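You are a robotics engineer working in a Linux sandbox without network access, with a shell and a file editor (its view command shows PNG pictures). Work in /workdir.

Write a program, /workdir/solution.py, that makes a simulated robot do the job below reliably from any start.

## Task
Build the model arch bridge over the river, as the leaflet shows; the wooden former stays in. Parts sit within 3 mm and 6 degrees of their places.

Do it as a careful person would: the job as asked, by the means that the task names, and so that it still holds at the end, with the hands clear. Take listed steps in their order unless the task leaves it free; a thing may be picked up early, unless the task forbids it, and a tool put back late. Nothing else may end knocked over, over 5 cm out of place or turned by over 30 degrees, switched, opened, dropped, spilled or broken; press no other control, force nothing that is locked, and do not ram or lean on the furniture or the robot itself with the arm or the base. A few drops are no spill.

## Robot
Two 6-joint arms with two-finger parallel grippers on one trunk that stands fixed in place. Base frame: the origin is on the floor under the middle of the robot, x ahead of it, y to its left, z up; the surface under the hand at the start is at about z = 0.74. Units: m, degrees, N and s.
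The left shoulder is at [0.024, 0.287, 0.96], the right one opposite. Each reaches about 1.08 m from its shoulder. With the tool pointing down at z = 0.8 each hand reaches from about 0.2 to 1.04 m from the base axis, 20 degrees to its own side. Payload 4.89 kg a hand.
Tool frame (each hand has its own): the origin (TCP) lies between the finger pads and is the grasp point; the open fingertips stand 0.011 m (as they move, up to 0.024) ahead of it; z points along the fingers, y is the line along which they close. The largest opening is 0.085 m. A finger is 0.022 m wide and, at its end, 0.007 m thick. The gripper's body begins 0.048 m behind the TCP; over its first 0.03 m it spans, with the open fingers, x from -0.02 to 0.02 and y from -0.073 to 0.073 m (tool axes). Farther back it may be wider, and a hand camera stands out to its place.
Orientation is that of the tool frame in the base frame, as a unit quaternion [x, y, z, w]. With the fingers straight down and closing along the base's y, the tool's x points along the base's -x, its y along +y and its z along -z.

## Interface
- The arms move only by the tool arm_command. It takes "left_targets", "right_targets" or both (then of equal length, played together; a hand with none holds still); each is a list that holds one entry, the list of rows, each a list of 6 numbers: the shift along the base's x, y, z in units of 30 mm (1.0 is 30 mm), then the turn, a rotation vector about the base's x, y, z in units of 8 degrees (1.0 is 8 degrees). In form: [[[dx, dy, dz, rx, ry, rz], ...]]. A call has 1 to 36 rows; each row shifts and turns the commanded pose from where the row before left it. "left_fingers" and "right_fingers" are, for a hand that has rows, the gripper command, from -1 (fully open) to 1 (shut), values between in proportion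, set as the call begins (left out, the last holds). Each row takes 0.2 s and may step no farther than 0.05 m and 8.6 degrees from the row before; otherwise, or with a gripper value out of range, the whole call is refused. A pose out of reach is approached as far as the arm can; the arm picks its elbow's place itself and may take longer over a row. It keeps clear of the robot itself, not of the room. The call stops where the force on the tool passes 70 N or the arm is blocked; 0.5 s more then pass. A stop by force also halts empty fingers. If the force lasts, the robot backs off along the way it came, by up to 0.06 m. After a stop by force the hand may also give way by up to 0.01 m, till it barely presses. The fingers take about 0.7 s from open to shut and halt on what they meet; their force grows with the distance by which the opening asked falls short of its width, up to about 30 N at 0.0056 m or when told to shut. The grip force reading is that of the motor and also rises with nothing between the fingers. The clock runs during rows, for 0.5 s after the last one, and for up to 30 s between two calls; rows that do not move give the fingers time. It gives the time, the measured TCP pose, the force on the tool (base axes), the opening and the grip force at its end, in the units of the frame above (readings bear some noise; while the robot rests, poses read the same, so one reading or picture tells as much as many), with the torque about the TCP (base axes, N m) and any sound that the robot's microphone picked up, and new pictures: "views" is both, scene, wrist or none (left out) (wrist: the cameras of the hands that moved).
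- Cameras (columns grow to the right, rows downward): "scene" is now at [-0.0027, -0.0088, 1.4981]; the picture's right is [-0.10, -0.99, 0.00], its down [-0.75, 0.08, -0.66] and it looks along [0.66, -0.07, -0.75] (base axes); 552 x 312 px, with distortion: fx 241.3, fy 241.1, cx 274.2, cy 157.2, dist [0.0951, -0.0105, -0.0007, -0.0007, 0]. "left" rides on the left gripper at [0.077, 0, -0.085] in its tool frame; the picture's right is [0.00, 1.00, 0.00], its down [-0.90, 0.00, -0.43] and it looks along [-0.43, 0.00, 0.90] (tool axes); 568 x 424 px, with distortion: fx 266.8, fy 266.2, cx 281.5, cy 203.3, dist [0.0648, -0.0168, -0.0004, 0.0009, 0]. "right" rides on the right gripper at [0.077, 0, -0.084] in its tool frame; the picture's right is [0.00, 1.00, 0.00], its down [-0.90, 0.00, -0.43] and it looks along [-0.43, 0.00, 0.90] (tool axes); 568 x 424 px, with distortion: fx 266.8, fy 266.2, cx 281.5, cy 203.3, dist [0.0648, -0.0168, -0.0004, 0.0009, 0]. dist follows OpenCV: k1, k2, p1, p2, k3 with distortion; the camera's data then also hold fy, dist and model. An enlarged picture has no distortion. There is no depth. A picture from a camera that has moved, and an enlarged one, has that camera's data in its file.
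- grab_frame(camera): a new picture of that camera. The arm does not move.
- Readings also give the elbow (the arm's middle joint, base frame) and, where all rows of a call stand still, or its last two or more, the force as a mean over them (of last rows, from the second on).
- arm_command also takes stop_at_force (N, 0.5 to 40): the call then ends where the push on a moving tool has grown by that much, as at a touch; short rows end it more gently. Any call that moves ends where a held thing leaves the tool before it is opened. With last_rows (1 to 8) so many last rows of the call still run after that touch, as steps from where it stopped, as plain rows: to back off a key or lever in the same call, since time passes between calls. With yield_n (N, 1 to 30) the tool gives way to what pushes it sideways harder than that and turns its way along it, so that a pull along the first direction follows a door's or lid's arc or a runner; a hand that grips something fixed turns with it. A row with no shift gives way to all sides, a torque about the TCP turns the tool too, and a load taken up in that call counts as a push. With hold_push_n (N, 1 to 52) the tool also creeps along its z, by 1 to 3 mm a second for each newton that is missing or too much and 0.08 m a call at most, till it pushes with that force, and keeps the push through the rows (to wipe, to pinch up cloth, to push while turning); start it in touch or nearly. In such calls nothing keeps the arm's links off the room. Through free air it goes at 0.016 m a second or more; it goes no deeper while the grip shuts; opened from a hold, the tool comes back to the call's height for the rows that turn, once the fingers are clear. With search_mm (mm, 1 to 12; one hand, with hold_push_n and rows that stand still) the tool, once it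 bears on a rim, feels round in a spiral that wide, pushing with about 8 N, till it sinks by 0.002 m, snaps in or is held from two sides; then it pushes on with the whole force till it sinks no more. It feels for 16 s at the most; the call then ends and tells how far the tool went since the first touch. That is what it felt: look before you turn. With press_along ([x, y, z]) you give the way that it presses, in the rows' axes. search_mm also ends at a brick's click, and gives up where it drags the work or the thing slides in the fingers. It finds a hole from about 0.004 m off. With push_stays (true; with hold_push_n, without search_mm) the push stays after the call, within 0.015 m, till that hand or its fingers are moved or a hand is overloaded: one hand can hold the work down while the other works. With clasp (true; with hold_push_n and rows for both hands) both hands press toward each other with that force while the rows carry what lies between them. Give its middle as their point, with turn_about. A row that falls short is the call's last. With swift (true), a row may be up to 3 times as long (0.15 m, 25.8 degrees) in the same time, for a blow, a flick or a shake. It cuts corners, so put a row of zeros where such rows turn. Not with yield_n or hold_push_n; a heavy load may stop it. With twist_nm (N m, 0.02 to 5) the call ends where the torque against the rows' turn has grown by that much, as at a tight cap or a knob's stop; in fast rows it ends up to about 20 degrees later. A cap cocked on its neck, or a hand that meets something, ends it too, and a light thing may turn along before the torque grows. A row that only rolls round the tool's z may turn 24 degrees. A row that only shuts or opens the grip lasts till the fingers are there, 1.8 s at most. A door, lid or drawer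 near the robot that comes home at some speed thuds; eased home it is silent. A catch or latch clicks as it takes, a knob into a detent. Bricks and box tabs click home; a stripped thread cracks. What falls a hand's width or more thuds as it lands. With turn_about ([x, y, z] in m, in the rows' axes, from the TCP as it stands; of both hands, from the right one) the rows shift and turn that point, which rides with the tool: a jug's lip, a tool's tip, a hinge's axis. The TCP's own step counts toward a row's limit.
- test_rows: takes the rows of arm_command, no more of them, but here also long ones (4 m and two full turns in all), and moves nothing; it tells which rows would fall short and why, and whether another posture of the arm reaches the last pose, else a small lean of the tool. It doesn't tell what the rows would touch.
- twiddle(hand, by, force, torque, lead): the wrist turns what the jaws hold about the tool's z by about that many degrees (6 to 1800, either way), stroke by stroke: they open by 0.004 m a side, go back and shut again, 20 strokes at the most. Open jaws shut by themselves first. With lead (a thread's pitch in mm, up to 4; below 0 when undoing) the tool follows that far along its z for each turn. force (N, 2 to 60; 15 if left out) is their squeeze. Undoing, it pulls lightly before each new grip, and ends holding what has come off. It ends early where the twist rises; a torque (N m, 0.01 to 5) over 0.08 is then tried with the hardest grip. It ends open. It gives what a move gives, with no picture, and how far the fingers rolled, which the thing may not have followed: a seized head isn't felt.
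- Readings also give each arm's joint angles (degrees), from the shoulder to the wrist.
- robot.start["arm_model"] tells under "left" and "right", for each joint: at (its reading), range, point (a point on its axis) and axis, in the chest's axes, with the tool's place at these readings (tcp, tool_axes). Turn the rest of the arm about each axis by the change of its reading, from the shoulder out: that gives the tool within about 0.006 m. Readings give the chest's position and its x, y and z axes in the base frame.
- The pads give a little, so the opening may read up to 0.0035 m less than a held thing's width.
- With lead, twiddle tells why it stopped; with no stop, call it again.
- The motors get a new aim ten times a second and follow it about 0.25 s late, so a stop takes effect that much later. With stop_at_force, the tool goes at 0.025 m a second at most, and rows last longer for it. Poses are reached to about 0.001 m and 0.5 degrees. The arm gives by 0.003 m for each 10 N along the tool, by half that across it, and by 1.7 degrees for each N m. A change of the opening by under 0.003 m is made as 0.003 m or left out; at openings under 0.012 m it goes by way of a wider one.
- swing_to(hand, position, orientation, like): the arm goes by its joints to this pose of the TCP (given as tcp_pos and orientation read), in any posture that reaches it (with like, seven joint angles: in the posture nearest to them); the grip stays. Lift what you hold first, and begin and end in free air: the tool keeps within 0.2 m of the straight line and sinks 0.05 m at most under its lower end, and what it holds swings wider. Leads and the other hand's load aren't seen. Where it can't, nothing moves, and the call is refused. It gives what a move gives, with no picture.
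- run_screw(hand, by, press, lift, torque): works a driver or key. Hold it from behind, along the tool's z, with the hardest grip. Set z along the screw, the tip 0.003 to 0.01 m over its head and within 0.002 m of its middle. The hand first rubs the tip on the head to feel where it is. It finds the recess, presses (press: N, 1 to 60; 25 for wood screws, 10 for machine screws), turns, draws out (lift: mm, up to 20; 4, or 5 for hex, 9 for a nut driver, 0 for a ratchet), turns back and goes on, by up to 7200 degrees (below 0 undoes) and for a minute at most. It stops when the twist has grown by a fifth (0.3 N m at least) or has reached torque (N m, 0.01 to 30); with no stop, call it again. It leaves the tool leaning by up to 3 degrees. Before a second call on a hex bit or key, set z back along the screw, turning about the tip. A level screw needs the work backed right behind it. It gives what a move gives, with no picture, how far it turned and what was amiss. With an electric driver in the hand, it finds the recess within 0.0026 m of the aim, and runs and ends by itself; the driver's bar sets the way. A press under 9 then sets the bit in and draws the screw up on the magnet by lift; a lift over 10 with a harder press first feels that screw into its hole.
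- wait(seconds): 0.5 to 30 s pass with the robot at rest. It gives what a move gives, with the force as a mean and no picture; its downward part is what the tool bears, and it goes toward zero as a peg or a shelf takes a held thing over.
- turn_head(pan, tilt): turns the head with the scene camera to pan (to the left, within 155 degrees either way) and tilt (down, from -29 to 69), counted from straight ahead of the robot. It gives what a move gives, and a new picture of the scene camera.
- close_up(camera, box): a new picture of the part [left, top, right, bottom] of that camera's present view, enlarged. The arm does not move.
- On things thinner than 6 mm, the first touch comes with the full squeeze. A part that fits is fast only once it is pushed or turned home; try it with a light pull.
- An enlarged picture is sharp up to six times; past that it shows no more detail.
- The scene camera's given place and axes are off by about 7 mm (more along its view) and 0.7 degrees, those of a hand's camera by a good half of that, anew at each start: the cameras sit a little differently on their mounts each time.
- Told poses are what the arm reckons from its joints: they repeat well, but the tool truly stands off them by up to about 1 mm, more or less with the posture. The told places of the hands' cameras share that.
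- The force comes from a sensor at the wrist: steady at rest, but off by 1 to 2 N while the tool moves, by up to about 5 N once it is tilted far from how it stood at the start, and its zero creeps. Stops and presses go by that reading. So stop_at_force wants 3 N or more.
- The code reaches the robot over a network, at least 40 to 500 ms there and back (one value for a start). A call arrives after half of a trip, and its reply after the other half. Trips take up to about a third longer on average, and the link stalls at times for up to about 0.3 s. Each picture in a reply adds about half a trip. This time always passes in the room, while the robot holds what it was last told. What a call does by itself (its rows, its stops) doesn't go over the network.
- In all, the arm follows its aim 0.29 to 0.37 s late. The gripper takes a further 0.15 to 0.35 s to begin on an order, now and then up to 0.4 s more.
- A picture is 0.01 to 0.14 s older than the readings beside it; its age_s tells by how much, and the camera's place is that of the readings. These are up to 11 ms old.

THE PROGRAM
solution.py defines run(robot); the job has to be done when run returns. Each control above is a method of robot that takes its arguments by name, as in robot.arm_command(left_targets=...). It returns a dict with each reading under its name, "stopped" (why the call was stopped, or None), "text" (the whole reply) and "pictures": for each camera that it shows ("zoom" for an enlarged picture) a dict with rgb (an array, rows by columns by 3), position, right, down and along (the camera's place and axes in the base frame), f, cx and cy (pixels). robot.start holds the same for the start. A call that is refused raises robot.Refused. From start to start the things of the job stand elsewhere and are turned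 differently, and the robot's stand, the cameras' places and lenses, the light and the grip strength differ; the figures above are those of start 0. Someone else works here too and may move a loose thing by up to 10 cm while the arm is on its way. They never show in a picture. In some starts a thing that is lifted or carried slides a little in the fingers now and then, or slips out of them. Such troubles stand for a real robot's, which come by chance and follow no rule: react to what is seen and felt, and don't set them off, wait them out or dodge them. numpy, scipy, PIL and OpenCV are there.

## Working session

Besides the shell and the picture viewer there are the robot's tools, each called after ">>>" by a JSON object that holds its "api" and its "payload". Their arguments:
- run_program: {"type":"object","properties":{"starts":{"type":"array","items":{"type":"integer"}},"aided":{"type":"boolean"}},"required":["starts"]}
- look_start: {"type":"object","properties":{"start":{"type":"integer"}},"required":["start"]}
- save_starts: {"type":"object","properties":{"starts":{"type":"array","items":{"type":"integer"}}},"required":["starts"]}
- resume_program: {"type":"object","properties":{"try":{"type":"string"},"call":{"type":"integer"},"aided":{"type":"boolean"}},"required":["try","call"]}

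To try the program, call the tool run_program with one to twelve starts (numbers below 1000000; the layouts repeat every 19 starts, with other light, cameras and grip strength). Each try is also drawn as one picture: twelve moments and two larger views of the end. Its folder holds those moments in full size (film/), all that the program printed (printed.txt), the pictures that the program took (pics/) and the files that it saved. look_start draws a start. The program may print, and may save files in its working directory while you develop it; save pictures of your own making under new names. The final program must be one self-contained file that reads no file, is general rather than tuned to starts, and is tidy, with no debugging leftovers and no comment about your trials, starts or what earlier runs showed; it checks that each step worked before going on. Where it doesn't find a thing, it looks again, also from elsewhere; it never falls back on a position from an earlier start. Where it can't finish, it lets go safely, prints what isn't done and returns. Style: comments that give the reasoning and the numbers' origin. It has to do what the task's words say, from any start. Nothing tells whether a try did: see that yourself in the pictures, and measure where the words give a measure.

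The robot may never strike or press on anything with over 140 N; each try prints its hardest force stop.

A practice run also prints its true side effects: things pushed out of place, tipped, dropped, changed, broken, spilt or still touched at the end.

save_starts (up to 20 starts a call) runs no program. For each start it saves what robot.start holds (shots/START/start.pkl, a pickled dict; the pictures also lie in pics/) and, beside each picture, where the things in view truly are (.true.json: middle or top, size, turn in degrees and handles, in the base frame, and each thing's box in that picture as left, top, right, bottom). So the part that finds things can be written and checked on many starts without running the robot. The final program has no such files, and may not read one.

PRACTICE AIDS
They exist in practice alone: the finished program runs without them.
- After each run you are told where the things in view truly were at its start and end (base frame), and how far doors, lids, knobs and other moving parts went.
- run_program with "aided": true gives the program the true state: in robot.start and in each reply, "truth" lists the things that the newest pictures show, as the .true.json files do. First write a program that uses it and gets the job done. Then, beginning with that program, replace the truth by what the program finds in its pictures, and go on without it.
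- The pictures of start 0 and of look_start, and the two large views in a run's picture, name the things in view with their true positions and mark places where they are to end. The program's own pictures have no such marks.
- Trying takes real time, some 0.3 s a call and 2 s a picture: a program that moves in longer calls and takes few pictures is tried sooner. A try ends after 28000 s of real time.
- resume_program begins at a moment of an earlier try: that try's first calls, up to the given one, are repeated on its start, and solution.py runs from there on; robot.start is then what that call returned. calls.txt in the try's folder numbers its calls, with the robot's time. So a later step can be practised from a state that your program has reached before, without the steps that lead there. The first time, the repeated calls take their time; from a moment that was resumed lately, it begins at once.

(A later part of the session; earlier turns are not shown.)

View /workdir/v/o.png

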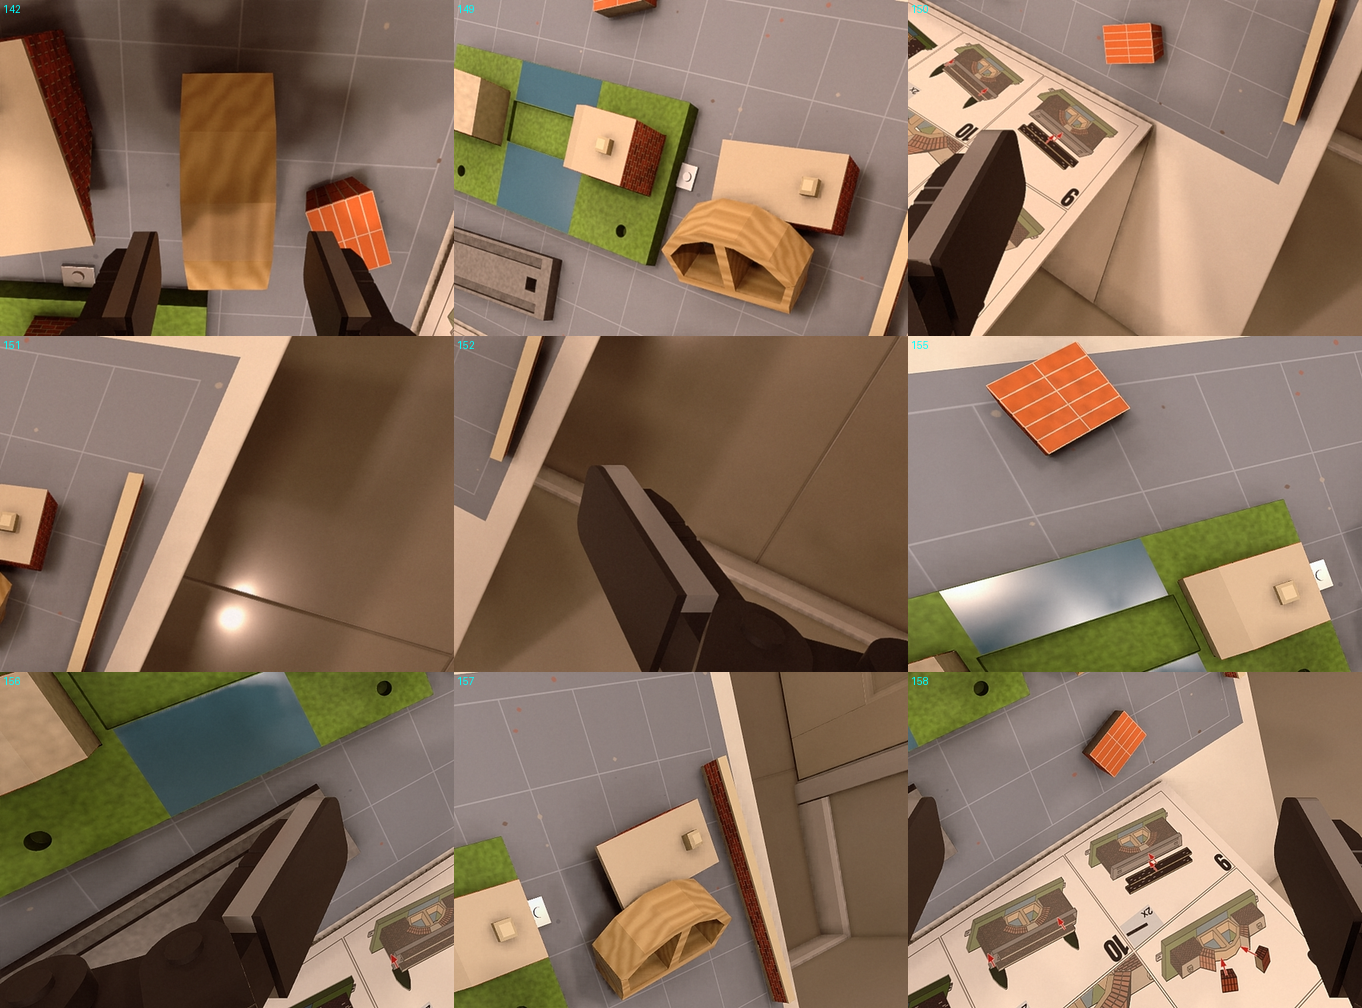

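```bash
cd /workdir && cat src/p4_plan.py
```

```text
# ------------------------------------------------------------ the arm's room
# The links are those of robot.start["arm_model"]; side is 1 left and -1 right.

UPPER_ARM, FOREARM, WRIST_ASIDE, WRIST_LINK, TOOL_LENGTH = 425, 392, 134, 100, 242
STRETCH = 815     # shoulder to wrist, 2 mm short of a straight elbow
SPIN_LIMIT = 172  # the last joint stops at 175 degrees
LENS = pose((76.8, 0, -84.5), np.array([(0, 1, 0), (-0.9026, 0, -0.4305), (-0.4305, 0, 0.9026)]).T)


class Posture:
    """Where the wrist's links lie when the tool has a pose, with the elbow up."""

    def __init__(self, side, tool):
        shoulder = np.array([60, 420 * side, 960.0])
        pointing = tool[:3, 2]
        self.outer = tool[:3, 3] - TOOL_LENGTH * pointing
        x, y, _ = self.outer - shoulder
        heading = np.arctan2(y, x) + side * np.arcsin(min(1, WRIST_ASIDE / np.hypot(x, y)))
        self.hinge = np.array([-np.sin(heading), np.cos(heading), 0])
        self.link = unit(np.cross(pointing, self.hinge))
        self.inner = self.outer - WRIST_LINK * self.link
        line = self.inner + WRIST_ASIDE * side * self.hinge - shoulder
        self.stretch = norm(line)
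        self.spin = np.degrees(np.arctan2(tool[:3, 1] @ self.link, -tool[:3, 0] @ self.link))
        # Nearer than 300 mm the arm folds onto itself; along the hinge the wrist is singular.
        # The wrist also has to keep off the trunk and the other arm's shoulder.
        self.possible = (300 < self.stretch < STRETCH and abs(self.spin) < SPIN_LIMIT
                         and abs(pointing @ self.hinge) < 0.93
                         and self.outer[0] > 270 and norm(self.outer - shoulder * (1, -1, 1)) > 340)
        out = (self.stretch ** 2 + UPPER_ARM ** 2 - FOREARM ** 2) / (2 * self.stretch)
        elbow = (shoulder + out * unit(line)
                 + np.sqrt(max(UPPER_ARM ** 2 - out ** 2, 0)) * np.cross(unit(line), self.hinge))
        aside = -WRIST_ASIDE * side * self.hinge
        self.bones = np.array([(self.outer + 90 * pointing, self.outer - 15 * pointing),
                               (self.outer, self.inner - 15 * self.link),
                               (self.inner, shoulder + line), (shoulder + line, elbow),
                               (elbow, elbow + 1.25 * aside), (elbow + aside, shoulder + aside)])

    @property
    def solids(self):
        ball = 70 * unit(np.vstack([block((-1, 1), (-1, 1), (-1, 1)), np.eye(3), -np.eye(3)]))
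        return [faces_of(np.vstack([start + ball, end + ball])) for start, end in self.bones]

    def room(self, points):
        """How far the points stay from the wrist and the forearm, which are 100 mm thick."""
        bones = self.bones[:4]
        start, length = bones[:, 0], bones[:, 1] - bones[:, 0]
        floor = bones[..., 2].min() - 50
        offsets = points[points[:, 2] > floor - 30, None] - start
        along = ((offsets * length).sum(-1) / (length ** 2).sum(-1)).clip(0, 1)
        return min(norm(offsets - along[..., None] * length, axis=-1).min(initial=1e3) - 50, floor - TABLE)


def between(side, start, end, step=30.0, angle=7.0):
    """Poses from start to end, turning the way round that the last joint allows."""
    spin = Posture(side, start).spin, Posture(side, end).spin
    lean = np.degrees(norm(end[:3, 2] - start[:3, 2]))
    swing = angle_between(Posture(side, start).link, Posture(side, end).link)
    turned = norm(difference(start, end)[3:])
    if turned > 20:
        turned = min(abs(spin[1] - spin[0]) + swing + lean, 360)
    count = int(np.ceil(max(norm(end[:3, 3] - start[:3, 3]) / step, turned / angle, 1e-6)))
    poses = []
    for share in np.arange(1, count + 1) / count:
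        tool = pose(start[:3, 3] + share * (end[:3, 3] - start[:3, 3]))
        if turned <= 20:
            tool[:3, :3] = turn(share * difference(start, end)[3:])[:3, :3] @ start[:3, :3]
        else:
            tool[:3, 2] = unit(start[:3, 2] + share * (end[:3, 2] - start[:3, 2]))
            tool[:3, 0] = -Posture(side, tool).link
            tool[:3, 1] = np.cross(tool[:3, 2], tool[:3, 0])
            tool = tool @ turn(Z * (spin[0] + share * (spin[1] - spin[0])))
        poses.append(tool)
    return poses


def fingertip(opening):
    """How far the fingertips stand ahead of the TCP; they swing forward as they shut."""
    return np.interp(opening, (20, 30, 43, 55, 70, 85), (24, 23.6, 22.4, 20.3, 16.5, 11))


class Gripper:
    """The hand's solids in the tool's frame, taken from pictures of it."""

    def __init__(self, opening):
        inner, tip = opening / 2, fingertip(opening)
        finger = [np.vstack([block((-11, 11), (inner, inner + 7.5), [tip]),
                             block((-11, 11), (inner, inner + 14), (tip - 8, tip - 38))]),
                  np.vstack([block((-14, 14), (inner, inner + 16), [tip - 36]),
                             block((-19.5, 19.5), (inner + 1, inner + 32), (tip - 46, tip - 58)),
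                             block((-19.5, 19.5), (5, 71), [-88])])]
        body = [block((-20, 20), (-30, 30), (-92, -55)), block((-38, 38), (-43, 43), (-160, -88)),
                block((-15, 15), (-73, 73), (-104, -88)), block((-60, -35), (-16, 16), (-135, -88))]
        camera = [block((35, 70), (-6, 6), (-122, -98)), block((64, 102), (-14, 14), (-116, -80))]
        self.parts = finger + [solid * (1, -1, 1) for solid in finger] + body + camera
        self.solids, self.corners = [faces_of(solid) for solid in self.parts], np.vstack(self.parts)
        self.faces = np.vstack(self.solids).astype(np.float32)
        self.firsts = np.cumsum([0] + [len(faces) for faces in self.solids[:-1]])

    def shape(self):
        return Shape("hand", self.parts, lambda point, normal: None)

    def room(self, tool, points):
        local = ((points - tool[:3, 3]) @ tool[:3, :3]).astype(np.float32)
        local = local[((local > (-90, -105, -190)) & (local < (132, 105, 55))).all(1)]
        heights = self.faces[:, :3] @ local.T + self.faces[:, 3:]
        return np.maximum.reduceat(heights, self.firsts).min(initial=30)

    def lowest(self, tool):
        return (self.corners @ tool[2, :3]).min() + tool[2, 3]


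@functools.lru_cache(None)
def _gripper(opening):
    return Gripper(opening)


def gripper(opening):
    return _gripper(round(opening))


def cloud_of(things, near=None):
    """The things' surface points, if need be only those within the arm's sweep of a point."""
    points = np.vstack([thing.cloud for thing in things] + [np.empty((0, 3))])
    if near is not None:
        points = points[(norm(points - near, axis=1) < 190) | (points[:, 2] > TABLE + 60)]
    return points


def room_at(side, tool, opening, points):
    """The least distance of hand and arm from the points, or -1 where the arm can't get."""
    posture = Posture(side, tool)
    return min(gripper(opening).room(tool, points), posture.room(points)) if posture.possible else -1


# ------------------------------------------------------------------ grasps

HOVER = 22  # over its seat a part is then 12 mm clear of the longest peg and the deepest hole
TILTS = (-54, -45, -34, -24, -17, -12, -8, -4, 0, 4, 8, 12, 17, 24, 34, 45, 54)


@dataclass(eq=False)
class Grasp:
    tool: np.ndarray  # where the fingers shut; None for a thing that is held already
    grip: np.ndarray  # the thing's pose in the tool's frame, once the pads have squared it
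    width: float
    cost: float = 0.0


@dataclass(order=True)
class Move:
    """One carry. The fingers come in at `opening` and leave at `release`."""
    cost: float
    side: int = field(compare=False)
    thing: Thing = field(compare=False)
    grasp: Grasp = field(compare=False)
    opening: float = field(compare=False)
    goal: np.ndarray = field(compare=False)
    put: np.ndarray = field(compare=False)
    release: float = field(compare=False)


def alike(shape, place):
    """The poses in which a shape looks as it does at `place`."""
    count = shape.alike or 24
    return [place @ turn(Z * 360 * k / count) for k in range(count)]


def lean_cost(tool):
    """A tilted tool costs, and so does a camera that sees the table at a slant."""
    tilt, slant = (angle_between(-tool[..., 2, :3], axis) for axis in (Z, LENS[:3, 2]))
    return np.where(tilt < 61, (tilt / 20) ** 2 + ((slant - 40).clip(0) / 10) ** 2, np.inf)


def raised(tool, height):
    """The tool drawn upward along the faces of its pads."""
    return shift(*height * unit(Z - tool[2, 1] * tool[:3, 1])) @ tool


def bulges(shape, width):
    """Whether a grip is on a tree's crown, which can pop out of the fingers like a pip."""
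    return shape is TREE and width > 20


def cover(thing, tool, width):
    """The share of the last 22 mm of the worse pad that would bear on the thing."""
    pad = block(np.linspace(-9, 9, 5), [width / 2 - 2.5], fingertip(width) - np.linspace(1, 21, 9))
    local = inv(thing.pose) @ tool
    return min(np.mean(outside(thing.shape.solids, apply(local, pad * (1, side, 1))) < 0) for side in (1, -1))


def grasps(thing, table):
    """The ways to pinch a thing as it lies."""
    shape, found = thing.shape, []
    for place in [thing.pose] if shape.alike else alike(shape, thing.pose)[:12]:
        for rank, (axis, width, points) in enumerate(shape.grips):
            closing = place[:3, :3] @ axis
            if abs(closing[2]) > (0.6 if shape.alike else 0.72):
                continue
            shorts = (0, 3) if bulges(shape, width) else (0, 3, 7)  # shallower grips
            # The pads right a thin thing that they meet askew by up to 3 mm.
            rolls = [0] + [roll for roll in (8, -8, 16, -16) if shape.alike and width * np.radians(abs(roll)) < 3.2]
            for way, tilt, point in itertools.product((closing, -closing), TILTS, points):
                pointing = turn(way * tilt)[:3, :3] @ unit(closing * closing[2] - Z)
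                # The pads reach 11 mm past the point, or as far as leaves 2.5 mm to the table.
                spot = pose(apply(place, point), np.c_[np.cross(way, pointing), way, pointing])
                for roll, short in itertools.product(rolls, shorts):
                    back = shift(z=11 - fingertip(width))
                    square, tool = spot @ back, spot @ turn(X * roll) @ back
                    lift = shift(z=max(0, table + 2.5 - gripper(width).lowest(tool)))
                    square, tool = (lift @ each @ shift(z=-short) for each in (square, tool))
                    share = cover(thing, square, width)
                    if share > 0.15:
                        cost = (10 * rank + 1.5 * ((points.index(point) + 1) // 2) + abs(roll) + short ** 2 / 7
                                + 10 * max(0, 0.4 - share) + lean_cost(tool) + 15 * abs(closing[2]) * (not shape.alike))
                        found.append(Grasp(tool, inv(square) @ thing.pose, width, float(cost)))
    return found


def finger_room(side, tool, width, points, lift):
    """(cost, opening) for going down to a tool pose or up from it; None if it's too tight."""
    postures = [Posture(side, each) for each in (tool, raised(tool, lift))]
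    stretch, spin = np.max([(posture.stretch, abs(posture.spin)) for posture in postures], axis=0)
    # Some of the arm's range is kept for corrections.
    if stretch > STRETCH - 2 or spin > SPIN_LIMIT - 4 or room_at(side, tool, width, points) < 1.2:
        return None
    options = []
    for extra, cost in ((14, 0), (9, 1.5), (6, 4)):
        room = min(room_at(side, raised(tool, height), width + extra, points) for height in (0, 14, 30, lift))
        if room > 1.5:
            options.append((cost + 2.5 * max(0, 7 - room), width + extra))
        if room > 7:
            break
    # Making up for a part that has turned by 2.5 degrees takes 14 mm more of the arm's reach.
    stretched = (max(0, stretch - 780) / 9) ** 2
    return (min(options)[0] + stretched, min(options)[1]) if options else None


def lift_over(thing, grasp):
    """How far over a grasp the fingers stand 12 mm clear of the thing's top."""
    return max(30, thing.corners[:, 2].max() + 12 - gripper(grasp.width).lowest(grasp.tool))


def pick_room(thing, others):
    """A function that gives finger_room for a side and a grasp of the thing."""
    points, own = cloud_of(others, thing.middle), thing.cloud

    @functools.lru_cache(None)
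    def room(side, grasp):
        if grasp.tool is None:
            return 0, grasp.width
        if Posture(side, grasp.tool).possible and gripper(grasp.width + 9).room(grasp.tool, own) > 2:
            return finger_room(side, grasp.tool, grasp.width, points, lift_over(thing, grasp))
        return None

    return room


def moves(thing, options, goals, others, table, sides):
    """The carries that take a thing to a goal by one of the grasps, the cheapest first.

    goals are (cost, pose) and sides are (cost, side).
    """
    places = [(cost, goal, place) for cost, goal in goals for place in alike(thing.shape, goal)]
    if not places or not options:
        return
    puts = np.array([place for *_, place in places]) @ inv([grasp.grip for grasp in options])[:, None]
    costs = (lean_cost(puts) + np.where(abs(puts[..., 2, 1]) < 0.3, 0, np.inf)
             + np.add.outer([grasp.cost for grasp in options], [cost for cost, *_ in places]))
    costs = costs[..., None] + [cost for cost, _ in sides]
    order = np.argsort(costs, axis=None)[:np.isfinite(costs).sum()]
    room_to_pick, ready = pick_room(thing, others), []
    clouds = functools.lru_cache(None)(lambda *point: cloud_of(others, point))

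    @functools.lru_cache(None)
    def room_to_put(side, width, point, put):
        put = np.reshape(put, (4, 4))
        room = gripper(width).lowest(put) > table + 2 and finger_room(side, put, width, clouds(*point), HOVER + 25)
        if not room:
            return None
        blind = screened(point + 12 * Z[None], (put @ LENS)[:3, 3] + HOVER * Z, others)[0]
        return room[0] + 6 * blind, room[1]  # the hand's camera should see the seat

    for which, where, hand in zip(*np.unravel_index(order, costs.shape)):
        cost, grasp, put = costs[which, where, hand], options[which], puts[which, where]
        goal, side = places[where][1], sides[hand][1]
        while ready and ready[0].cost <= cost:
            yield heapq.heappop(ready)
        pick = room_to_pick(side, grasp)
        leave = pick and room_to_put(side, grasp.width, tuple(goal[:3, 3]), tuple(put.round(3).flat))
        if leave:
            heapq.heappush(ready, Move(cost + pick[0] + leave[0], side, thing, grasp, pick[1], goal, put, leave[1]))
    yield from sorted(ready)


@functools.lru_cache(None)
def turns_needed(shape):
    """For each rest, how many carries it takes one hand to stand the shape up.

    A carry turns it about the line between the pads, by 104 degrees at the most.
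    """
    downs = [-rest[2, :3] for rest in rests(shape)]
    turns = [0] + [np.inf] * (len(downs) - 1)
    for _, (i, one), (j, other) in itertools.product(range(4), enumerate(downs), enumerate(downs)):
        if angle_between(one, other) < 104 and any(
                abs(axis @ one) < 0.6 and abs(axis @ other) < 0.25 for axis, *_ in shape.grips):
            turns[i] = min(turns[i], turns[j] + 1)
    return turns


def landing(thing, rest):
    """How to set a thing down for a rest. What is over 90 degrees is left to its weight."""
    now, then = thing.pose[2, :3], rest[2, :3]
    short = np.clip(angle_between(now, then) - 90, 0, 14) if thing.shape.alike else 0
    place = rest @ turn(short * unit(np.cross(now, then)))
    return shift(z=-apply(place, thing.shape.corners)[:, 2].min()) @ place


def handovers(thing, others, table, meeting):
    """The ways for one hand to pick a thing up and pass it to the other, the cheapest first.

    Gives (side, grasp, opening, the thing's pose as they meet, the other hand's grasp).
    """
    takes = [grasp for grasp in grasps(Thing(thing.shape, shift(z=table)), table) if grasp.cost < 8]
    room_to_pick, points = pick_room(thing, others), cloud_of(others)
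    pairs = [(give, take) for give in grasps(thing, table) for take in takes
             if 75 < angle_between(give.grip[2, :3], take.grip[2, :3]) < 125]
    for give, take in sorted(pairs, key=lambda pair: pair[0].cost + pair[1].cost):
        for side in (1, -1) if thing.middle[1] > 0 else (-1, 1):
            pick = room_to_pick(side, give)
            if not pick or gripper(take.width + 20).room(
                    inv(take.grip), apply(inv(give.grip), gripper(give.width + 20).shape.cloud)) < 20:
                continue
            # Each hand comes down from its own side.
            one, other = give.grip[2, :3], take.grip[2, :3]
            across, up = side * unit(other - one), -unit(one + other)
            place = pose(rotation=np.array([np.cross(across, up), across, up]))
            corners = apply(place, thing.shape.corners)
            place = shift(*meeting - np.r_[corners.mean(0)[:2], corners[:, 2].min()]) @ place
            for height in (60, 90, 130):
                there = shift(z=height) @ place
                if all(room_at(hand, there @ inv(grasp.grip) @ shift(z=-back), grasp.width + 20, points) > 20
                       and gripper(grasp.width + 20).lowest(there @ inv(grasp.grip)) > table + 20
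                       for hand, grasp in ((side, give), (-side, take)) for back in (0, 80)) and not any(
                           overlap(Thing(thing.shape, shift(z=-25) @ there), other) for other in others):
                    yield side, give, pick[1], there, take
                    break


def drags(thing, others, table):
    """The ways to slide a thing under the shut fingertips to where it can be picked up.

    Gives (cost, side, the tool as it touches, the slide, the thing's pose after it).
    """
    tops = apply(thing.pose, thing.shape.spots[thing.shape.normals @ thing.pose[2, :3] > 0.93])
    if not len(tops):
        return
    floor, points, tools = max(table, thing.corners[:, 2].min()), cloud_of(others), []
    flat = settled(thing, floor)  # a thing that leans slips off its prop
    options = [grasp for grasp in grasps(flat, table) if grasp.cost < 12]
    for tilt, heading in itertools.product((0, 15, 30, -15, -30, 45, -45), range(0, 360, 30)):
        tool = turn(Z * heading) @ turn(Y * (180 + tilt))
        tips = apply(tool, gripper(0).corners)
        tools.append(shift(*-tips[tips[:, 2] < tips[:, 2].min() + 0.1].mean(0)) @ tool)
    tools += [tool @ shift(x=x) for tool in tools[:12] for x in (-8, 8)]  # near a wall, a tip's edge will do
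    beside = points[(floor + 3 < points[:, 2]) & (points[:, 2] < tops[:, 2].max() + 5)]

    def gap(slide):
        return outside(thing.shape.solids, apply(inv(flat.pose), beside - slide)).min(initial=8)

    lengthwise = unit(max(flat.pose[:2, 0], flat.pose[:2, 2], key=norm))
    for heading in range(0, 360, 30):
        way = turn(Z * heading)[:3, :2] @ lengthwise
        # Drawn from its middle, or from a point ahead of it, a thing doesn't turn.
        misses = [norm((tops - thing.middle - lead * way)[:, :2], axis=1) for lead in (0, 40, 80)]
        touches = [tops[miss.argmin()] for miss in misses if miss is misses[0] or miss.min() < 5]
        for length in (10, 20, 30, 45, 60, 80, 100):
            slide = way * length
            if gap(slide) < gap(0) - 1:
                break
            room = pick_room(Thing(thing.shape, shift(*slide) @ flat.pose), others)
            picks = ((grasp.cost, room(side, Grasp(shift(*slide) @ grasp.tool, grasp.grip, grasp.width)))
                     for grasp in sorted(options, key=lambda grasp: grasp.cost) for side in (1, -1))
            pick = next((cost + free[0] for cost, free in picks if free), None)
            usable = ((side, shift(*touch) @ tool) for tool in tools for touch in touches for side in (1, -1) if all(
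                room_at(side, shift(*touch + offset) @ tool, 0, points) > 4.5
                for offset in (0, 45 * Z, slide / 2, slide, slide + 45 * Z)))
            choice = pick is not None and next(usable, None)
            if choice:
                yield pick + length / 30, *choice, slide, shift(*slide) @ flat.pose


# -------------------------------------------------------------------- ways

def way_between(side, start, end, opening, things, table, held=None, rise=(0, 0), floor=0):
    """The lowest free way as a list of tool poses, or None.

    It goes straight up by rise[0] at least, then across, no lower than `floor`
    where the arm reaches that high, and straight down by rise[1] at least.
    `held` is a thing with its pose in the tool's frame.
    """
    points = cloud_of(things)
    hand = gripper(opening)

    def free(tool, margin):
        lowest = min(hand.lowest(tool), (apply(tool, held.corners)[:, 2].min() if held else np.inf))
        near = points[points[:, 2] > lowest - margin]
        if lowest < table + margin or room_at(side, tool, opening, near) < margin:
            return False
        if held:
            local = apply(inv(tool @ held.pose), near)
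            local = local[norm(local - held.shape.middle, axis=1) < held.shape.radius + margin]
            return outside(held.shape.solids, local).min(initial=margin) >= margin
        return True

    def lifted(tool, least, level):
        height = max(least, level - tool[2, 3])
        while height > 0 and not Posture(side, shift(z=height) @ tool).possible:
            height = max(0, height - 5)
        return shift(z=height) @ tool

    lowest = max(floor, min(start[2, 3] + rise[0], end[2, 3] + rise[1]))
    middle = (start[:3, 3] + end[:3, 3]) / 2
    detours = [None, *middle + block((-200, -100, 0, 100), (-200, -100, 0, 100, 200), [0])]
    costs = [0] + [50 + norm(detour - middle) / 2 for detour in detours[1:]]
    for base in (thing for thing in things if held and thing.shape is BASE):
        # What slips onto the model knocks parts out and is hard to get at, so each mm over it costs.
        detours += [end[:3, 3] + offset for offset in circle(0, 0, 0, 90, 8)]
        costs += [50] * 8
        source, goal = (apply(tool, held.middle) for tool in (start, end))
        for number, detour in enumerate(detours):
            corner = goal if detour is None else detour + goal - end[:3, 3]
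            track = np.vstack([spaced(source, corner, 10), spaced(corner, goal, 10)])
            costs[number] += 10 * over_base(apply(inv(base.pose), track), 25).sum()
    options = [(height + cost + 20 * halt, height, number, halt) for height in range(0, 201, 20)
               for number, cost in enumerate(costs) for halt in (False, True)[:1 + bool(number)]]
    for margin in (15, 8, 4):
        for _, height, number, halt in sorted(options):
            first, last = lifted(start, rise[0], lowest + height), lifted(end, rise[1], lowest + height)
            corners = [first, last]
            if number:
                # The hand turns at the detour's corner, or half on either side of it.
                spot = np.r_[detours[number][:2], lowest + height]
                halfway = between(side, first, last)
                turns = (first, last) if halt else (halfway[len(halfway) // 2],)
                corners[1:1] = [pose(spot, tool[:3, :3]) for tool in turns]
            if all(free(tool, margin) for tool in corners) and all(
                    free(tool, margin) for a, b in zip(corners, corners[1:])
                    for tool in between(side, a, b, 20, 10)[::-1]):
                return corners + [end]
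    return None
```

```bash
cd /workdir && cat src/p1_shapes.py; cat build.sh; cat src/z_dev.py | head -120
```

```text
"""Build the model arch bridge in the leaflet's order.

The head camera finds the base, the parts and the things round them. The hand
cameras are calibrated on the base and then measure each part on the table, in
the fingers and in its place. All of this matches solid models to the edges
and colours in enlarged pictures. Grasps and ways are checked against the same
models, and a part is let go only when the arm has felt it at seat height.

Lengths are in mm, angles in degrees, and poses are 4 x 4 matrices.
"""
import functools
import heapq
import itertools
from dataclasses import dataclass, field

import cv2
import numpy as np
from numpy.linalg import inv, norm
from scipy.ndimage import gaussian_filter1d
from scipy.spatial import ConvexHull, KDTree
from scipy.spatial.transform import Rotation

TABLE = 740.0  # the table's height as the task gives it; refined on the base
X, Y, Z = np.eye(3)


# ------------------------------------------------------------------- poses

def pose(position=(0, 0, 0), rotation=np.eye(3)):
    matrix = np.eye(4)
    matrix[:3, :3], matrix[:3, 3] = rotation, position
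    return matrix


def shift(x=0.0, y=0.0, z=0.0):
    return pose((x, y, z))


def turn(vector):
    """The turn by a rotation vector in degrees."""
    return pose(rotation=cv2.Rodrigues(np.radians(np.asarray(vector, float)))[0])


def nudge(change):
    """The pose for three shifts and three turns."""
    return pose(change[:3]) @ turn(change[3:6])


def difference(start, end):
    """The shift and the turn, along the outer axes, from one pose to another."""
    rotation = Rotation.from_matrix(end[:3, :3] @ start[:3, :3].T)
    return np.r_[end[:3, 3] - start[:3, 3], rotation.as_rotvec(degrees=True)]


def apply(matrix, points):
    return np.asarray(points) @ matrix[:3, :3].T + matrix[:3, 3]


def unit(vector):
    return vector / (norm(vector, axis=-1, keepdims=True) + 1e-12)


def angle_between(one, other):
    return np.degrees(np.arccos(np.clip(one @ other, -1, 1)))


def upending(down):
    """The turn that brings the direction `down` to the bottom."""
    return turn(angle_between(down, -Z) * unit(np.cross(down, -Z) + 1e-7 * X))


# ------------------------------------------------------------------ solids

def block(xs, ys, zs):
    return np.array(list(itertools.product(xs, ys, zs)), float)


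def prism(profile, width):
    """A profile of (x, z) points, drawn out along y."""
    return np.array([(x, y, z) for x, z in profile for y in (-width / 2, width / 2)])


def mirrored(profile):
    return profile + [(-x, z) for x, z in profile]


def circle(x, y, z, radius, corners=24):
    angles = np.arange(corners) * 2 * np.pi / corners
    return np.c_[x + radius * np.cos(angles), y + radius * np.sin(angles), np.full(corners, z)]


def lathe(profile):
    """A profile of (radius, z) points, turned about z."""
    return np.vstack([circle(0, 0, z, radius) for radius, z in profile])


def rectangle(xs, ys, z):
    return block(xs, ys, [z])[[0, 1, 3, 2]]


def chamfered(corners, size):
    """A solid with its bottom edges broken."""
    low = corners[:, 2] == 0
    foot = corners[low] - size * np.sign(corners[low])
    return np.vstack([corners[~low], corners[low] + size * Z, foot])


def peg(x, z, length):
    """A square peg of 10 mm that tapers to 6 mm over its last 2 mm."""
    return np.vstack([block((x - 5, x + 5), (-5, 5), (z, z + length - 2)),
                      block((x - 3, x + 3), (-3, 3), [z + length])])


def faces_of(corners):
    """The faces of a convex solid as rows (normal, offset), negative inside."""
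    planes = ConvexHull(corners).equations
    return planes[np.unique(planes.round(3), axis=0, return_index=True)[1]]


def outside(solids, points):
    """How far points lie outside the nearest convex solid (too little near corners)."""
    return np.min([(points @ faces[:, :3].T + faces[:, 3]).max(-1) for faces in solids], axis=0)


def hidden(solids, points, eye):
    """Which points a convex solid screens from the eye; grazing by 0.2 mm doesn't count."""
    screened = np.zeros(len(points), bool)
    for faces in solids:
        height = points @ faces[:, :3].T + faces[:, 3] + 0.2
        rise = (eye - points) @ faces[:, :3].T + 1e-9
        crossing = -height / rise
        screened |= (np.where(rise < 0, crossing, 0).max(1).clip(0)
                     < np.where(rise > 0, crossing, 1).min(1).clip(None, 1))
    return screened


def spaced(start, end, step):
    """Points along a line, half a step clear of its ends."""
    count = max(1, round(norm(end - start) / step))
    return start + (np.arange(count)[:, None] + 0.5) / count * (end - start)


class Shape:
    """A union of convex solids, sampled along its edges and over its faces.

    paint(point, normal) names a spot's material, or None where it has no one
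    colour. marks are closed lines on its faces, such as a pocket's rim.
    grips are (closing axis, width, points to grip at), the usual one first.
    alike is the number of turns about z that look the same, 0 for any turn.
    """

    def __init__(self, name, solids, paint, marks=(), grips=(), alike=1):
        self.name, self.grips, self.alike = name, grips, alike
        self.solids = [faces_of(corners) for corners in solids]
        self.corners = np.vstack(solids)
        self.middle = (self.corners.min(0) + self.corners.max(0)) / 2
        self.radius = norm(self.corners - self.middle, axis=1).max()
        self._sample_edges(solids, marks, step=max(1.2, self.radius / 100))
        self._sample_faces(solids, paint, step=max(3.0, self.radius / 25))
        self.cloud = np.vstack([self.corners, self.edges[::2], self.spots])
        self.core = (self.spots - 3 * self.normals)[outside(self.solids, self.spots - 3 * self.normals) < -2.5]

    def _sample_edges(self, solids, marks, step):
        lines = []
        for corners, faces in zip(solids, self.solids):
            touching = np.abs(corners @ faces[:, :3].T + faces[:, 3]) < 0.02
            for i, j in itertools.combinations(range(len(faces)), 2):
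                ends = corners[touching[:, i] & touching[:, j]]
                if len(ends) > 1:
                    order = np.argsort(ends @ np.cross(faces[i, :3], faces[j, :3]))
                    lines.append((ends[order[0]], ends[order[-1]], faces[i, :3], faces[j, :3]))
        for line in marks:
            normal = unit(np.cross(line[1] - line[0], line[2] - line[1]))
            normal = normal * np.sign(normal @ (line[0] - self.middle))
            lines += [(first, last, normal, normal) for first, last in zip(line, np.roll(line, 1, axis=0))]
        rows = []
        for first, last, left, right in lines:
            # Long edges are sampled more thinly, or they would outvote a thing's ends.
            points = spaced(first, last, step * max(1, norm(last - first) / 30) ** 0.7)
            # Where two solids join flush, one side of their edge has no open face.
            beside = points[:, None] + 0.07 * np.array([left, right]) - 0.02 * np.array([right, left])
            rows += [(point, unit(last - first), left, right)
                     for point in points[outside(self.solids, beside).min(1) > 0.01]]
        self.edges, self.ways, self.left, self.right = np.array(rows).transpose(1, 0, 2)
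        # A bend of under 35 degrees shows only where it is part of the outline.
        bend = (self.left * self.right).sum(1)
        self.marked = bend > 0.9999
        self.gentle = (bend > np.cos(np.radians(35))) & ~self.marked

    def _sample_faces(self, solids, paint, step):
        rows = []
        for corners, faces in zip(solids, self.solids):
            for face in faces:
                rim = corners[np.abs(corners @ face[:3] + face[3]) < 0.02]
                u = unit(np.cross(face[:3], Z if abs(face[2]) < 0.99 else Y))
                v = np.cross(face[:3], u)
                across, up = (spaced(a * (rim @ a).min(), a * (rim @ a).max(), step) for a in (u, v))
                points = (across[:, None] + up).reshape(-1, 3) - face[3] * face[:3]
                points = points[(outside([faces], points) < 0.02)
                                & (outside(self.solids, points + 0.1 * face[:3]) > 0.05)]
                rows += [[point, face[:3]] for point in points]
        self.spots, self.normals = np.array(rows).transpose(1, 0, 2)
        self.materials = [paint(*row) for row in rows]

    def showing(self, sight):
        """Which edge samples face an eye that lies along `sight` from them. Marks blur at under 15 degrees."""
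        left, right = ((normals * unit(sight)).sum(-1) > 0.26 * self.marked for normals in (self.left, self.right))
        return np.where(self.gentle, left != right, left | right)


@dataclass(eq=False)
class Thing:
    shape: Shape
    pose: np.ndarray
    score: float = 0.0

    @property
    def middle(self):
        return apply(self.pose, self.shape.middle)

    @property
    def corners(self):
        return apply(self.pose, self.shape.corners)

    @property
    def cloud(self):
        return apply(self.pose, self.shape.cloud)


def apart(one, other):
    """How far the worst corner of a thing lies from any corner of another of its shape."""
    if one.shape.alike == 0:
        ends = one.shape.middle * [[0], [2]]
        return norm(apply(one.pose, ends) - apply(other.pose, ends), axis=1).max()
    return norm(one.corners[:, None] - other.corners, axis=2).min(1).max()


def overlap(one, other, depth=3):
    """Whether two things would reach deeper into each other than the errors of seeing explain."""
    if norm(one.middle - other.middle) > one.shape.radius + other.shape.radius:
        return False
    return any(outside(a.shape.solids, apply(inv(a.pose) @ b.pose, b.shape.core)).min(initial=1) < 3 - depth
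               for a, b in ((one, other), (other, one)))


def screened(points, eye, things):
    """Which of the points the things hide from an eye."""
    covered, ray = np.zeros(len(points), bool), unit(points.mean(0) - eye)
    spread = norm(np.cross(points - eye, ray), axis=1).max()
    for thing in things:
        if norm(np.cross(thing.middle - eye, ray)) < spread + thing.shape.radius:
            back = inv(thing.pose)
            covered[~covered] = hidden(thing.shape.solids, apply(back, points[~covered]), apply(back, eye))
    return covered


@functools.lru_cache(None)
def rests(shape):
    """The poses in which a shape can lie on a level top, the upright one first."""
    poses = [np.eye(4)]
    for *down, offset in faces_of(shape.corners):
        if down[2] < -0.999 or not (shape.alike or 0 < np.arctan2(down[1], down[0]) < 0.2):
            continue
        rest = upending(np.array(down))
        weight = apply(rest, shape.core.mean(0))
        rest = shift(-weight[0], -weight[1], -offset) @ rest
        corners = apply(rest, shape.corners)
        margin = -ConvexHull(corners[corners[:, 2] < 0.05, :2]).equations[:, 2].max()
        # What tips over at under 5 degrees doesn't stay so after a fall.
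        if margin > np.tan(np.radians(5)) * (weight[2] - offset):
            poses.append(rest)
    return poses


def rest_of(thing):
    """The number of the rest that is nearest to the way a thing lies."""
    up = thing.pose[2, :3]
    if not thing.shape.alike:
        up = np.array([-norm(up[:2]), 0, up[2]])
    return int(np.argmax([rest[2, :3] @ up for rest in rests(thing.shape)]))


def settled(thing, floor):
    """The thing as it comes to lie, in its nearest rest, on a level top at that height."""
    place = thing.pose
    if thing.shape.alike or not rest_of(thing):
        down = -place[:3, :3] @ rests(thing.shape)[rest_of(thing)][2, :3]
        place = pose(thing.middle) @ upending(down) @ shift(*-thing.middle) @ place
    return Thing(thing.shape, shift(z=floor - apply(place, thing.shape.corners)[:, 2].min()) @ place)


# ----------------------------------------------------------------- the kit
# All sizes were measured on the kit with the hand cameras, to about 0.3 mm.
# A part's x runs along the bridge (outward for abutment and spandrel), its y
# across it, and z up from its bottom. The base's y points away from the trees.

def masonry(point, normal):
    """Brick on the sides and the outer end, plain stone elsewhere."""
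    wall = abs(normal[1]) > 0.9 and abs(point[1]) > 20 or normal[0] > 0.9 and point[0] > 29
    return "brick" if wall and point[2] > 4 else "stone"


def voussoir(name, depth, paint):
    """One of the five wedges of the arch, lying on its inner face."""
    return Shape(name, [prism(mirrored([(11.8, 0), (15.6, 17.8)]), depth)], paint, alike=2,
                 grips=[(Y, depth, [(0, 0, 14)]),
                        (Z, 17.8, [(0, y, 8.9) for y in (0, -12, 12)]),
                        (X, 31.2, [(0, y, 15) for y in (0, -12, 12)])])


BASE = Shape(
    "base", [block((-122, 122), (-72, 48), (0, 13.5))],
    lambda p, n: "river" if abs(p[0]) < 42.2 and abs(p[1]) > 18 and n[2] > 0.9 else "grass",
    marks=[rectangle((-44.7, 44.7), (-16.7, 16.7), 13.5),
           rectangle((-42.2, 42.2), (-72, 48), 13.5)]
    + [rectangle((49.2 * side, 110.6 * side), (-22.7, 22.7), 13.5) for side in (-1, 1)]
    + [circle(92 * side, -54, 13.5, 4.75, 12) for side in (-1, 1)])
ABUTMENT = Shape(
    "abutment",
    [chamfered(prism([(-30.2, 0), (30.2, 0), (30.2, 44), (-14.4, 44), (-30.2, 35)], 43.8), 1.3),
     peg(12, 44, 7)], masonry,
    grips=[(Y, 43.6, [(0, 0, 29), (12, 0, 29), (-12, 0, 29), (0, 0, 20)]),
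           (X, 60.4, [(0, y, 27) for y in (0, -10, 10)]),
           (Z, 44, [(-5, y, 22) for y in (0, -10, 10)])])
FORMER = Shape(
    "former",
    [chamfered(prism(mirrored([(44, 0), (44, 8.5)]), 32), 1.3),
     prism(mirrored([(44, 8.5), (49.4, 32.3), (33.6, 49.9), (11.9, 59.6)]), 32)],
    lambda p, n: "wood" if abs(n[1]) < 0.9 or p[2] > 51 or p[2] < 7 else None, alike=2,
    grips=[(Y, 32, [(0, 0, 47), (-20, 0, 45), (20, 0, 45), (0, 0, 30)]),
           (Z, 59.6, [(0, y, 29.8) for y in (0, -6, 6)])])
SEGMENT = voussoir("arch segment", 43.2, lambda p, n: "tile" if n[2] > 0.9 or abs(n[1]) > 0.9 else "stone")
KEYSTONE = voussoir("keystone", 46.1, lambda p, n: "cream")
WEDGES = SEGMENT, KEYSTONE
SPANDREL = Shape(
    "spandrel",
    [prism([(-1.8, 0), (42, 0), (42, 36.5), (-23.2, 36.5), (-23.2, 23.9)], 43.4),
     prism([(-23.2, 23.9), (-23.2, 36.5), (-42, 36.5), (-42, 32.3)], 43.4),
     peg(24, 36.5, 9)], masonry,
    grips=[(Y, 43.4, [(10, 0, 24), (26, 0, 24), (-6, 0, 27), (14, 0, 16)]),
           (Z, 36.5, [(6, y, 18.25) for y in (0, -10, 10)])])
DECK = Shape(
    "deck", [block((-112, 112), (-27.5, 27.5), (0, 11.7))], lambda p, n: "road", alike=2,
    marks=[rectangle((-100.7, 100.7), (15.4 * side, 24.6 * side), 11.7) for side in (-1, 1)]
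    + [rectangle((86 * side, 98 * side), (-6, 6), z) for side in (-1, 1) for z in (0, 11.7)],
    grips=[(Y, 55, [(x, 0, 11.7) for x in (0, -30, 30, -60, 60, -90, 90)]),
           (Z, 11.7, [(x, y, 5.85) for x in (0, -60, 60) for y in (-22, 22)])])
PARAPET = Shape(
    "parapet", [chamfered(block((-100, 100), (-4.25, 4.25), (0, 21.7)), 1)],
    lambda p, n: "brick" if abs(n[1]) > 0.9 and 5 < p[2] < 19.2 else "stone", alike=2,
    marks=[rectangle((-100, 100), (5, 19.2), y)[:, (0, 2, 1)] for y in (-4.25, 4.25)],
    grips=[(Y, 8.5, [(x, 0, 19) for x in (0, -30, 30, -60, 60, -85, 85)]),
           (Z, 22, [(x, 0, 11) for x in (0, -60, 60)])])
TREE = Shape(
    "tree", [lathe([(3.1, 0), (4.2, 1), (4.2, 33)]),
             lathe([(4.2, 33), (13.9, 37.7), (14.9, 62), (10.1, 83.6), (2, 102)])],
    lambda p, n: "bark" if p[2] < 33 else "leaf", alike=0,
    grips=[(Y, 29.8, [(0, 0, 59)]), (Y, 8.4, [(0, 0, 19), (0, 0, 10)])])

# Things that have to stay untouched, measured with the head camera to about 2 mm:
# the trees' stand, the next kit's rack of walls, and the leaflet, which leans back.
STAND = Shape("tree stand", [block((-48, 48), (-16, 16), (0, 13.5))], lambda p, n: "wood",
              marks=[circle(x, 0, 13.5, 4.75, 12) for x in (-30, 30)], alike=2)
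RACK = Shape(
    "rack", [block((-86.5, 86.5), (-82, 82), (0, 12))]
    + [prism(mirrored([(35.5, 12), (35.5, 66), (8, 96)]), 6) + (42.5, y, 0) for y in (-70, 0, 70)]
    + [block((-77, -17), (y - 3, y + 3), (12, 64)) for y in (-70, -23, 23, 70)],
    lambda p, n: "wood" if p[2] <= 12 else "brick" if p[1] < 10 and p[0] > 0 and n[1] > 0.9 else None)
LEAN = turn(X * 30)
LEAFLET = Shape(
    "leaflet", [apply(LEAN, block((-211.5, 211.5), (-3, 0), (0, 305)))],
    lambda p, n: None if n[1] < 0.5 or p[2] > 235 else "white" if min(p[0] % 101, -p[0] % 101) < 5
    else "print" if abs(abs(p[0]) % 101 - 50) < 25 and abs(p[2] % 76.5 - 38) < 9 else None)


def over_base(points, margin):
    """Which points in the base's frame lie over it, with that much added all round."""
    return outside(BASE.solids, points * (1, 1, 0) + BASE.middle * Z) < margin


def arch(angle):
    """A wedge's seat: its inner face lies 56.5 mm from the arch's centre."""
    return shift(z=13.6) @ turn(Y * angle) @ shift(z=56.5)


def either_end(x, z):
    return [shift(x, 0, z), shift(-x, 0, z) @ turn(Z * 180)]


# The leaflet's steps: a part's shape and its seats in the base's frame.
STEPS = [(ABUTMENT, either_end(80, 8)),
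         (FORMER, [shift(z=10)]),
         (SEGMENT, [arch(48), arch(-48)]),
         (SEGMENT, [arch(24), arch(-24)]),
         (KEYSTONE, [arch(0)]),
         (SPANDREL, either_end(68, 52)),
         (DECK, [shift(z=88.4)]),
         (PARAPET, [shift(0, -20, 95.3), shift(0, 20, 95.3)]),
         (TREE, [shift(92, -54, 4), shift(-92, -54, 4)])]
#!/bin/bash
# build.sh [final | 'dict(all=.3,...)' fault injection]
cd /workdir
if [ "$1" = final ]; then cat src/p*.py | grep -v '#dev$' > solution.py; else cat src/p*.py src/z_dev.py | sed "s/INJECT_CONFIG/${1:-dict()}/" > solution.py; fi
python3 -m py_compile solution.py && wc -l solution.py && python3 -m pyflakes solution.py 2>/dev/null | head


import time as _time, pickle as _pickle, os as _os
_N={'k':0,'t':_time.time(),'truth':{},'hit':{}}
np.set_printoptions(precision=2,suppress=True,linewidth=200)
INJECT=INJECT_CONFIG
_run=run
def run(robot):
    _N['robot']=robot;_N['rng']=np.random.default_rng((0 if INJECT.get('resume') else int(robot.start['pictures']['scene']['rgb'].sum()))+INJECT.get('seed',0))
    class Spy:
        def __getattr__(s,n):
            a=getattr(robot,n)
            if not callable(a) or isinstance(a,type): return a
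            def f(**k):
                r=a(**k);_N['calls']=_N.get('calls',0)+1;_N['clock']=r.get('clock',_N.get('clock'))
                if r.get('truth'): _N['truth']=r['truth'];_pickle.dump((_N['calls'],_N['k'],r['truth']),open('truth.pkl','ab'))
                return r
            return f
    try: _run(Spy())
    except Exception:
        import traceback;note('CRASH',traceback.format_exc());print('CRASH',traceback.format_exc()[-300:])
_travel=Workplace.travel
def _t(self,hand,target,opening=None,rise=(0,0)):
    if hand.held and rise==(25,3) and INJECT:
        n=hand.held.shape.name
        if not _N['hit'].get(n) and len(_N['hit'])<INJECT.get('most',99) and _N['rng'].random()<INJECT.get(n,INJECT.get('all',0)): _N['hit'][n]=1;_N['armed']=True
    return _travel(self,hand,target,opening,rise)
Workplace.travel=_t
_play=Hand.play
def _p(self,poses,**o):
    if self.held and _N.get('armed') and len(poses)>8:
        _N['armed']=False;a,b=INJECT.get('at',(0,1));k=int(np.clip(_N['rng'].uniform(a,b)*len(poses),3,len(poses)-4))
        _play(self,poses[:k],**o);h,w=self.held,self.width;note('INJECT',h.shape.name,self.load.middle,k,len(poses));self.held=None
        _play(self,poses[k:k+3],**self.fingers(min(w+25,85)));self.held=h
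        _play(self,[poses[k+2]]*4,**self.fingers(0))
    return _play(self,poses,**o)
Hand.play=_p
_print=print
def print(*a,**k):
    if k or not str(a[0]).startswith('Setback'): _print(*a,**k)
def note(tag,*a):
    out=[]
    if a and isinstance(a[0],View):
        v,things=a[:2];a=a[2:];_N['k']+=1;out.append(f"#{_N['k']}")
        _pickle.dump(dict(rgb=v.rgb.clip(0,255).astype(np.uint8),camera=v.camera,f=v.f,centre=v.centre,screens=v.screens,things=[(t.shape.name,t.pose) for t in things],extra=a),open(f"n{_N['k']:03d}_{tag}.pkl",'wb'))
        if tag in('base','missing','askew') or tag=='survey' and v.rgb.shape[1]>600: out+=[f'{t.shape.name[:9]} {t.score:.2f} {t.middle.round()};' for t in things]
    for x in a: out.append(f'{x:.2f}' if isinstance(x,(float,np.floating)) else str(x))
    print(f"[{_N.get('calls',0)} {_N.get('clock') or 0:.0f}s {_time.time()-_N['t']:.0f}r]",tag,*out,flush=True,file=open('log.txt','a'))
if INJECT.get('resume'):
    import re as _re,glob as _glob
    _init=Builder.__init__
    def _i(self,robot):
        R,n=INJECT['resume'];d='/workdir/runs/'+R;st=dict(_N['robot'].wait(seconds=.5));st['pictures']={c:_N['robot'].grab_frame(camera=c)['pictures'][c] for c in('scene','left','right')}
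        robot.start=st;_init(self,robot);SH={s.name:s for s in list(KIT)+[BASE,STAND,RACK,LEAFLET]}
        P=[_pickle.load(open(f'{d}/n{k:03d}_stock.pkl','rb')) for k in range(n,n+3)];T=[Thing(SH[a],b) for a,b in P[0]['things']];site,nf,nl=P[0]['extra'][3:6]
        v=np.array([float(x) for x in _re.search(r'mounts \[(.*?)\]',open(d+'/log.txt').read()).group(1).split()])
        for h,m in((self.hands[1],v[:6]),(self.hands[-1],v[6:12])): h.mount,h.offset=nudge(m),h.side*v[16:];h.aim=h.tool
        s=1 if site[1]>0 else -1
        for c,p in zip((self.hands[s],self.hands[-s],self.head),P): c.grey=p['extra'][1]
        self.head.mount=inv(self.head.told())@P[2]['camera']
        self.base=T[0];self.fixtures=T[:nf];self.loose=T[nf:nf+nl];self.lay_out();self.preparations=[];self.sites=[site]
        for t in T[nf+nl:]: self.built.append(Thing(t.shape,min((s for sh,se in self.steps if sh is t.shape for s in se),key=lambda s:norm(s-t.pose))))
    Builder.__init__=_i
```

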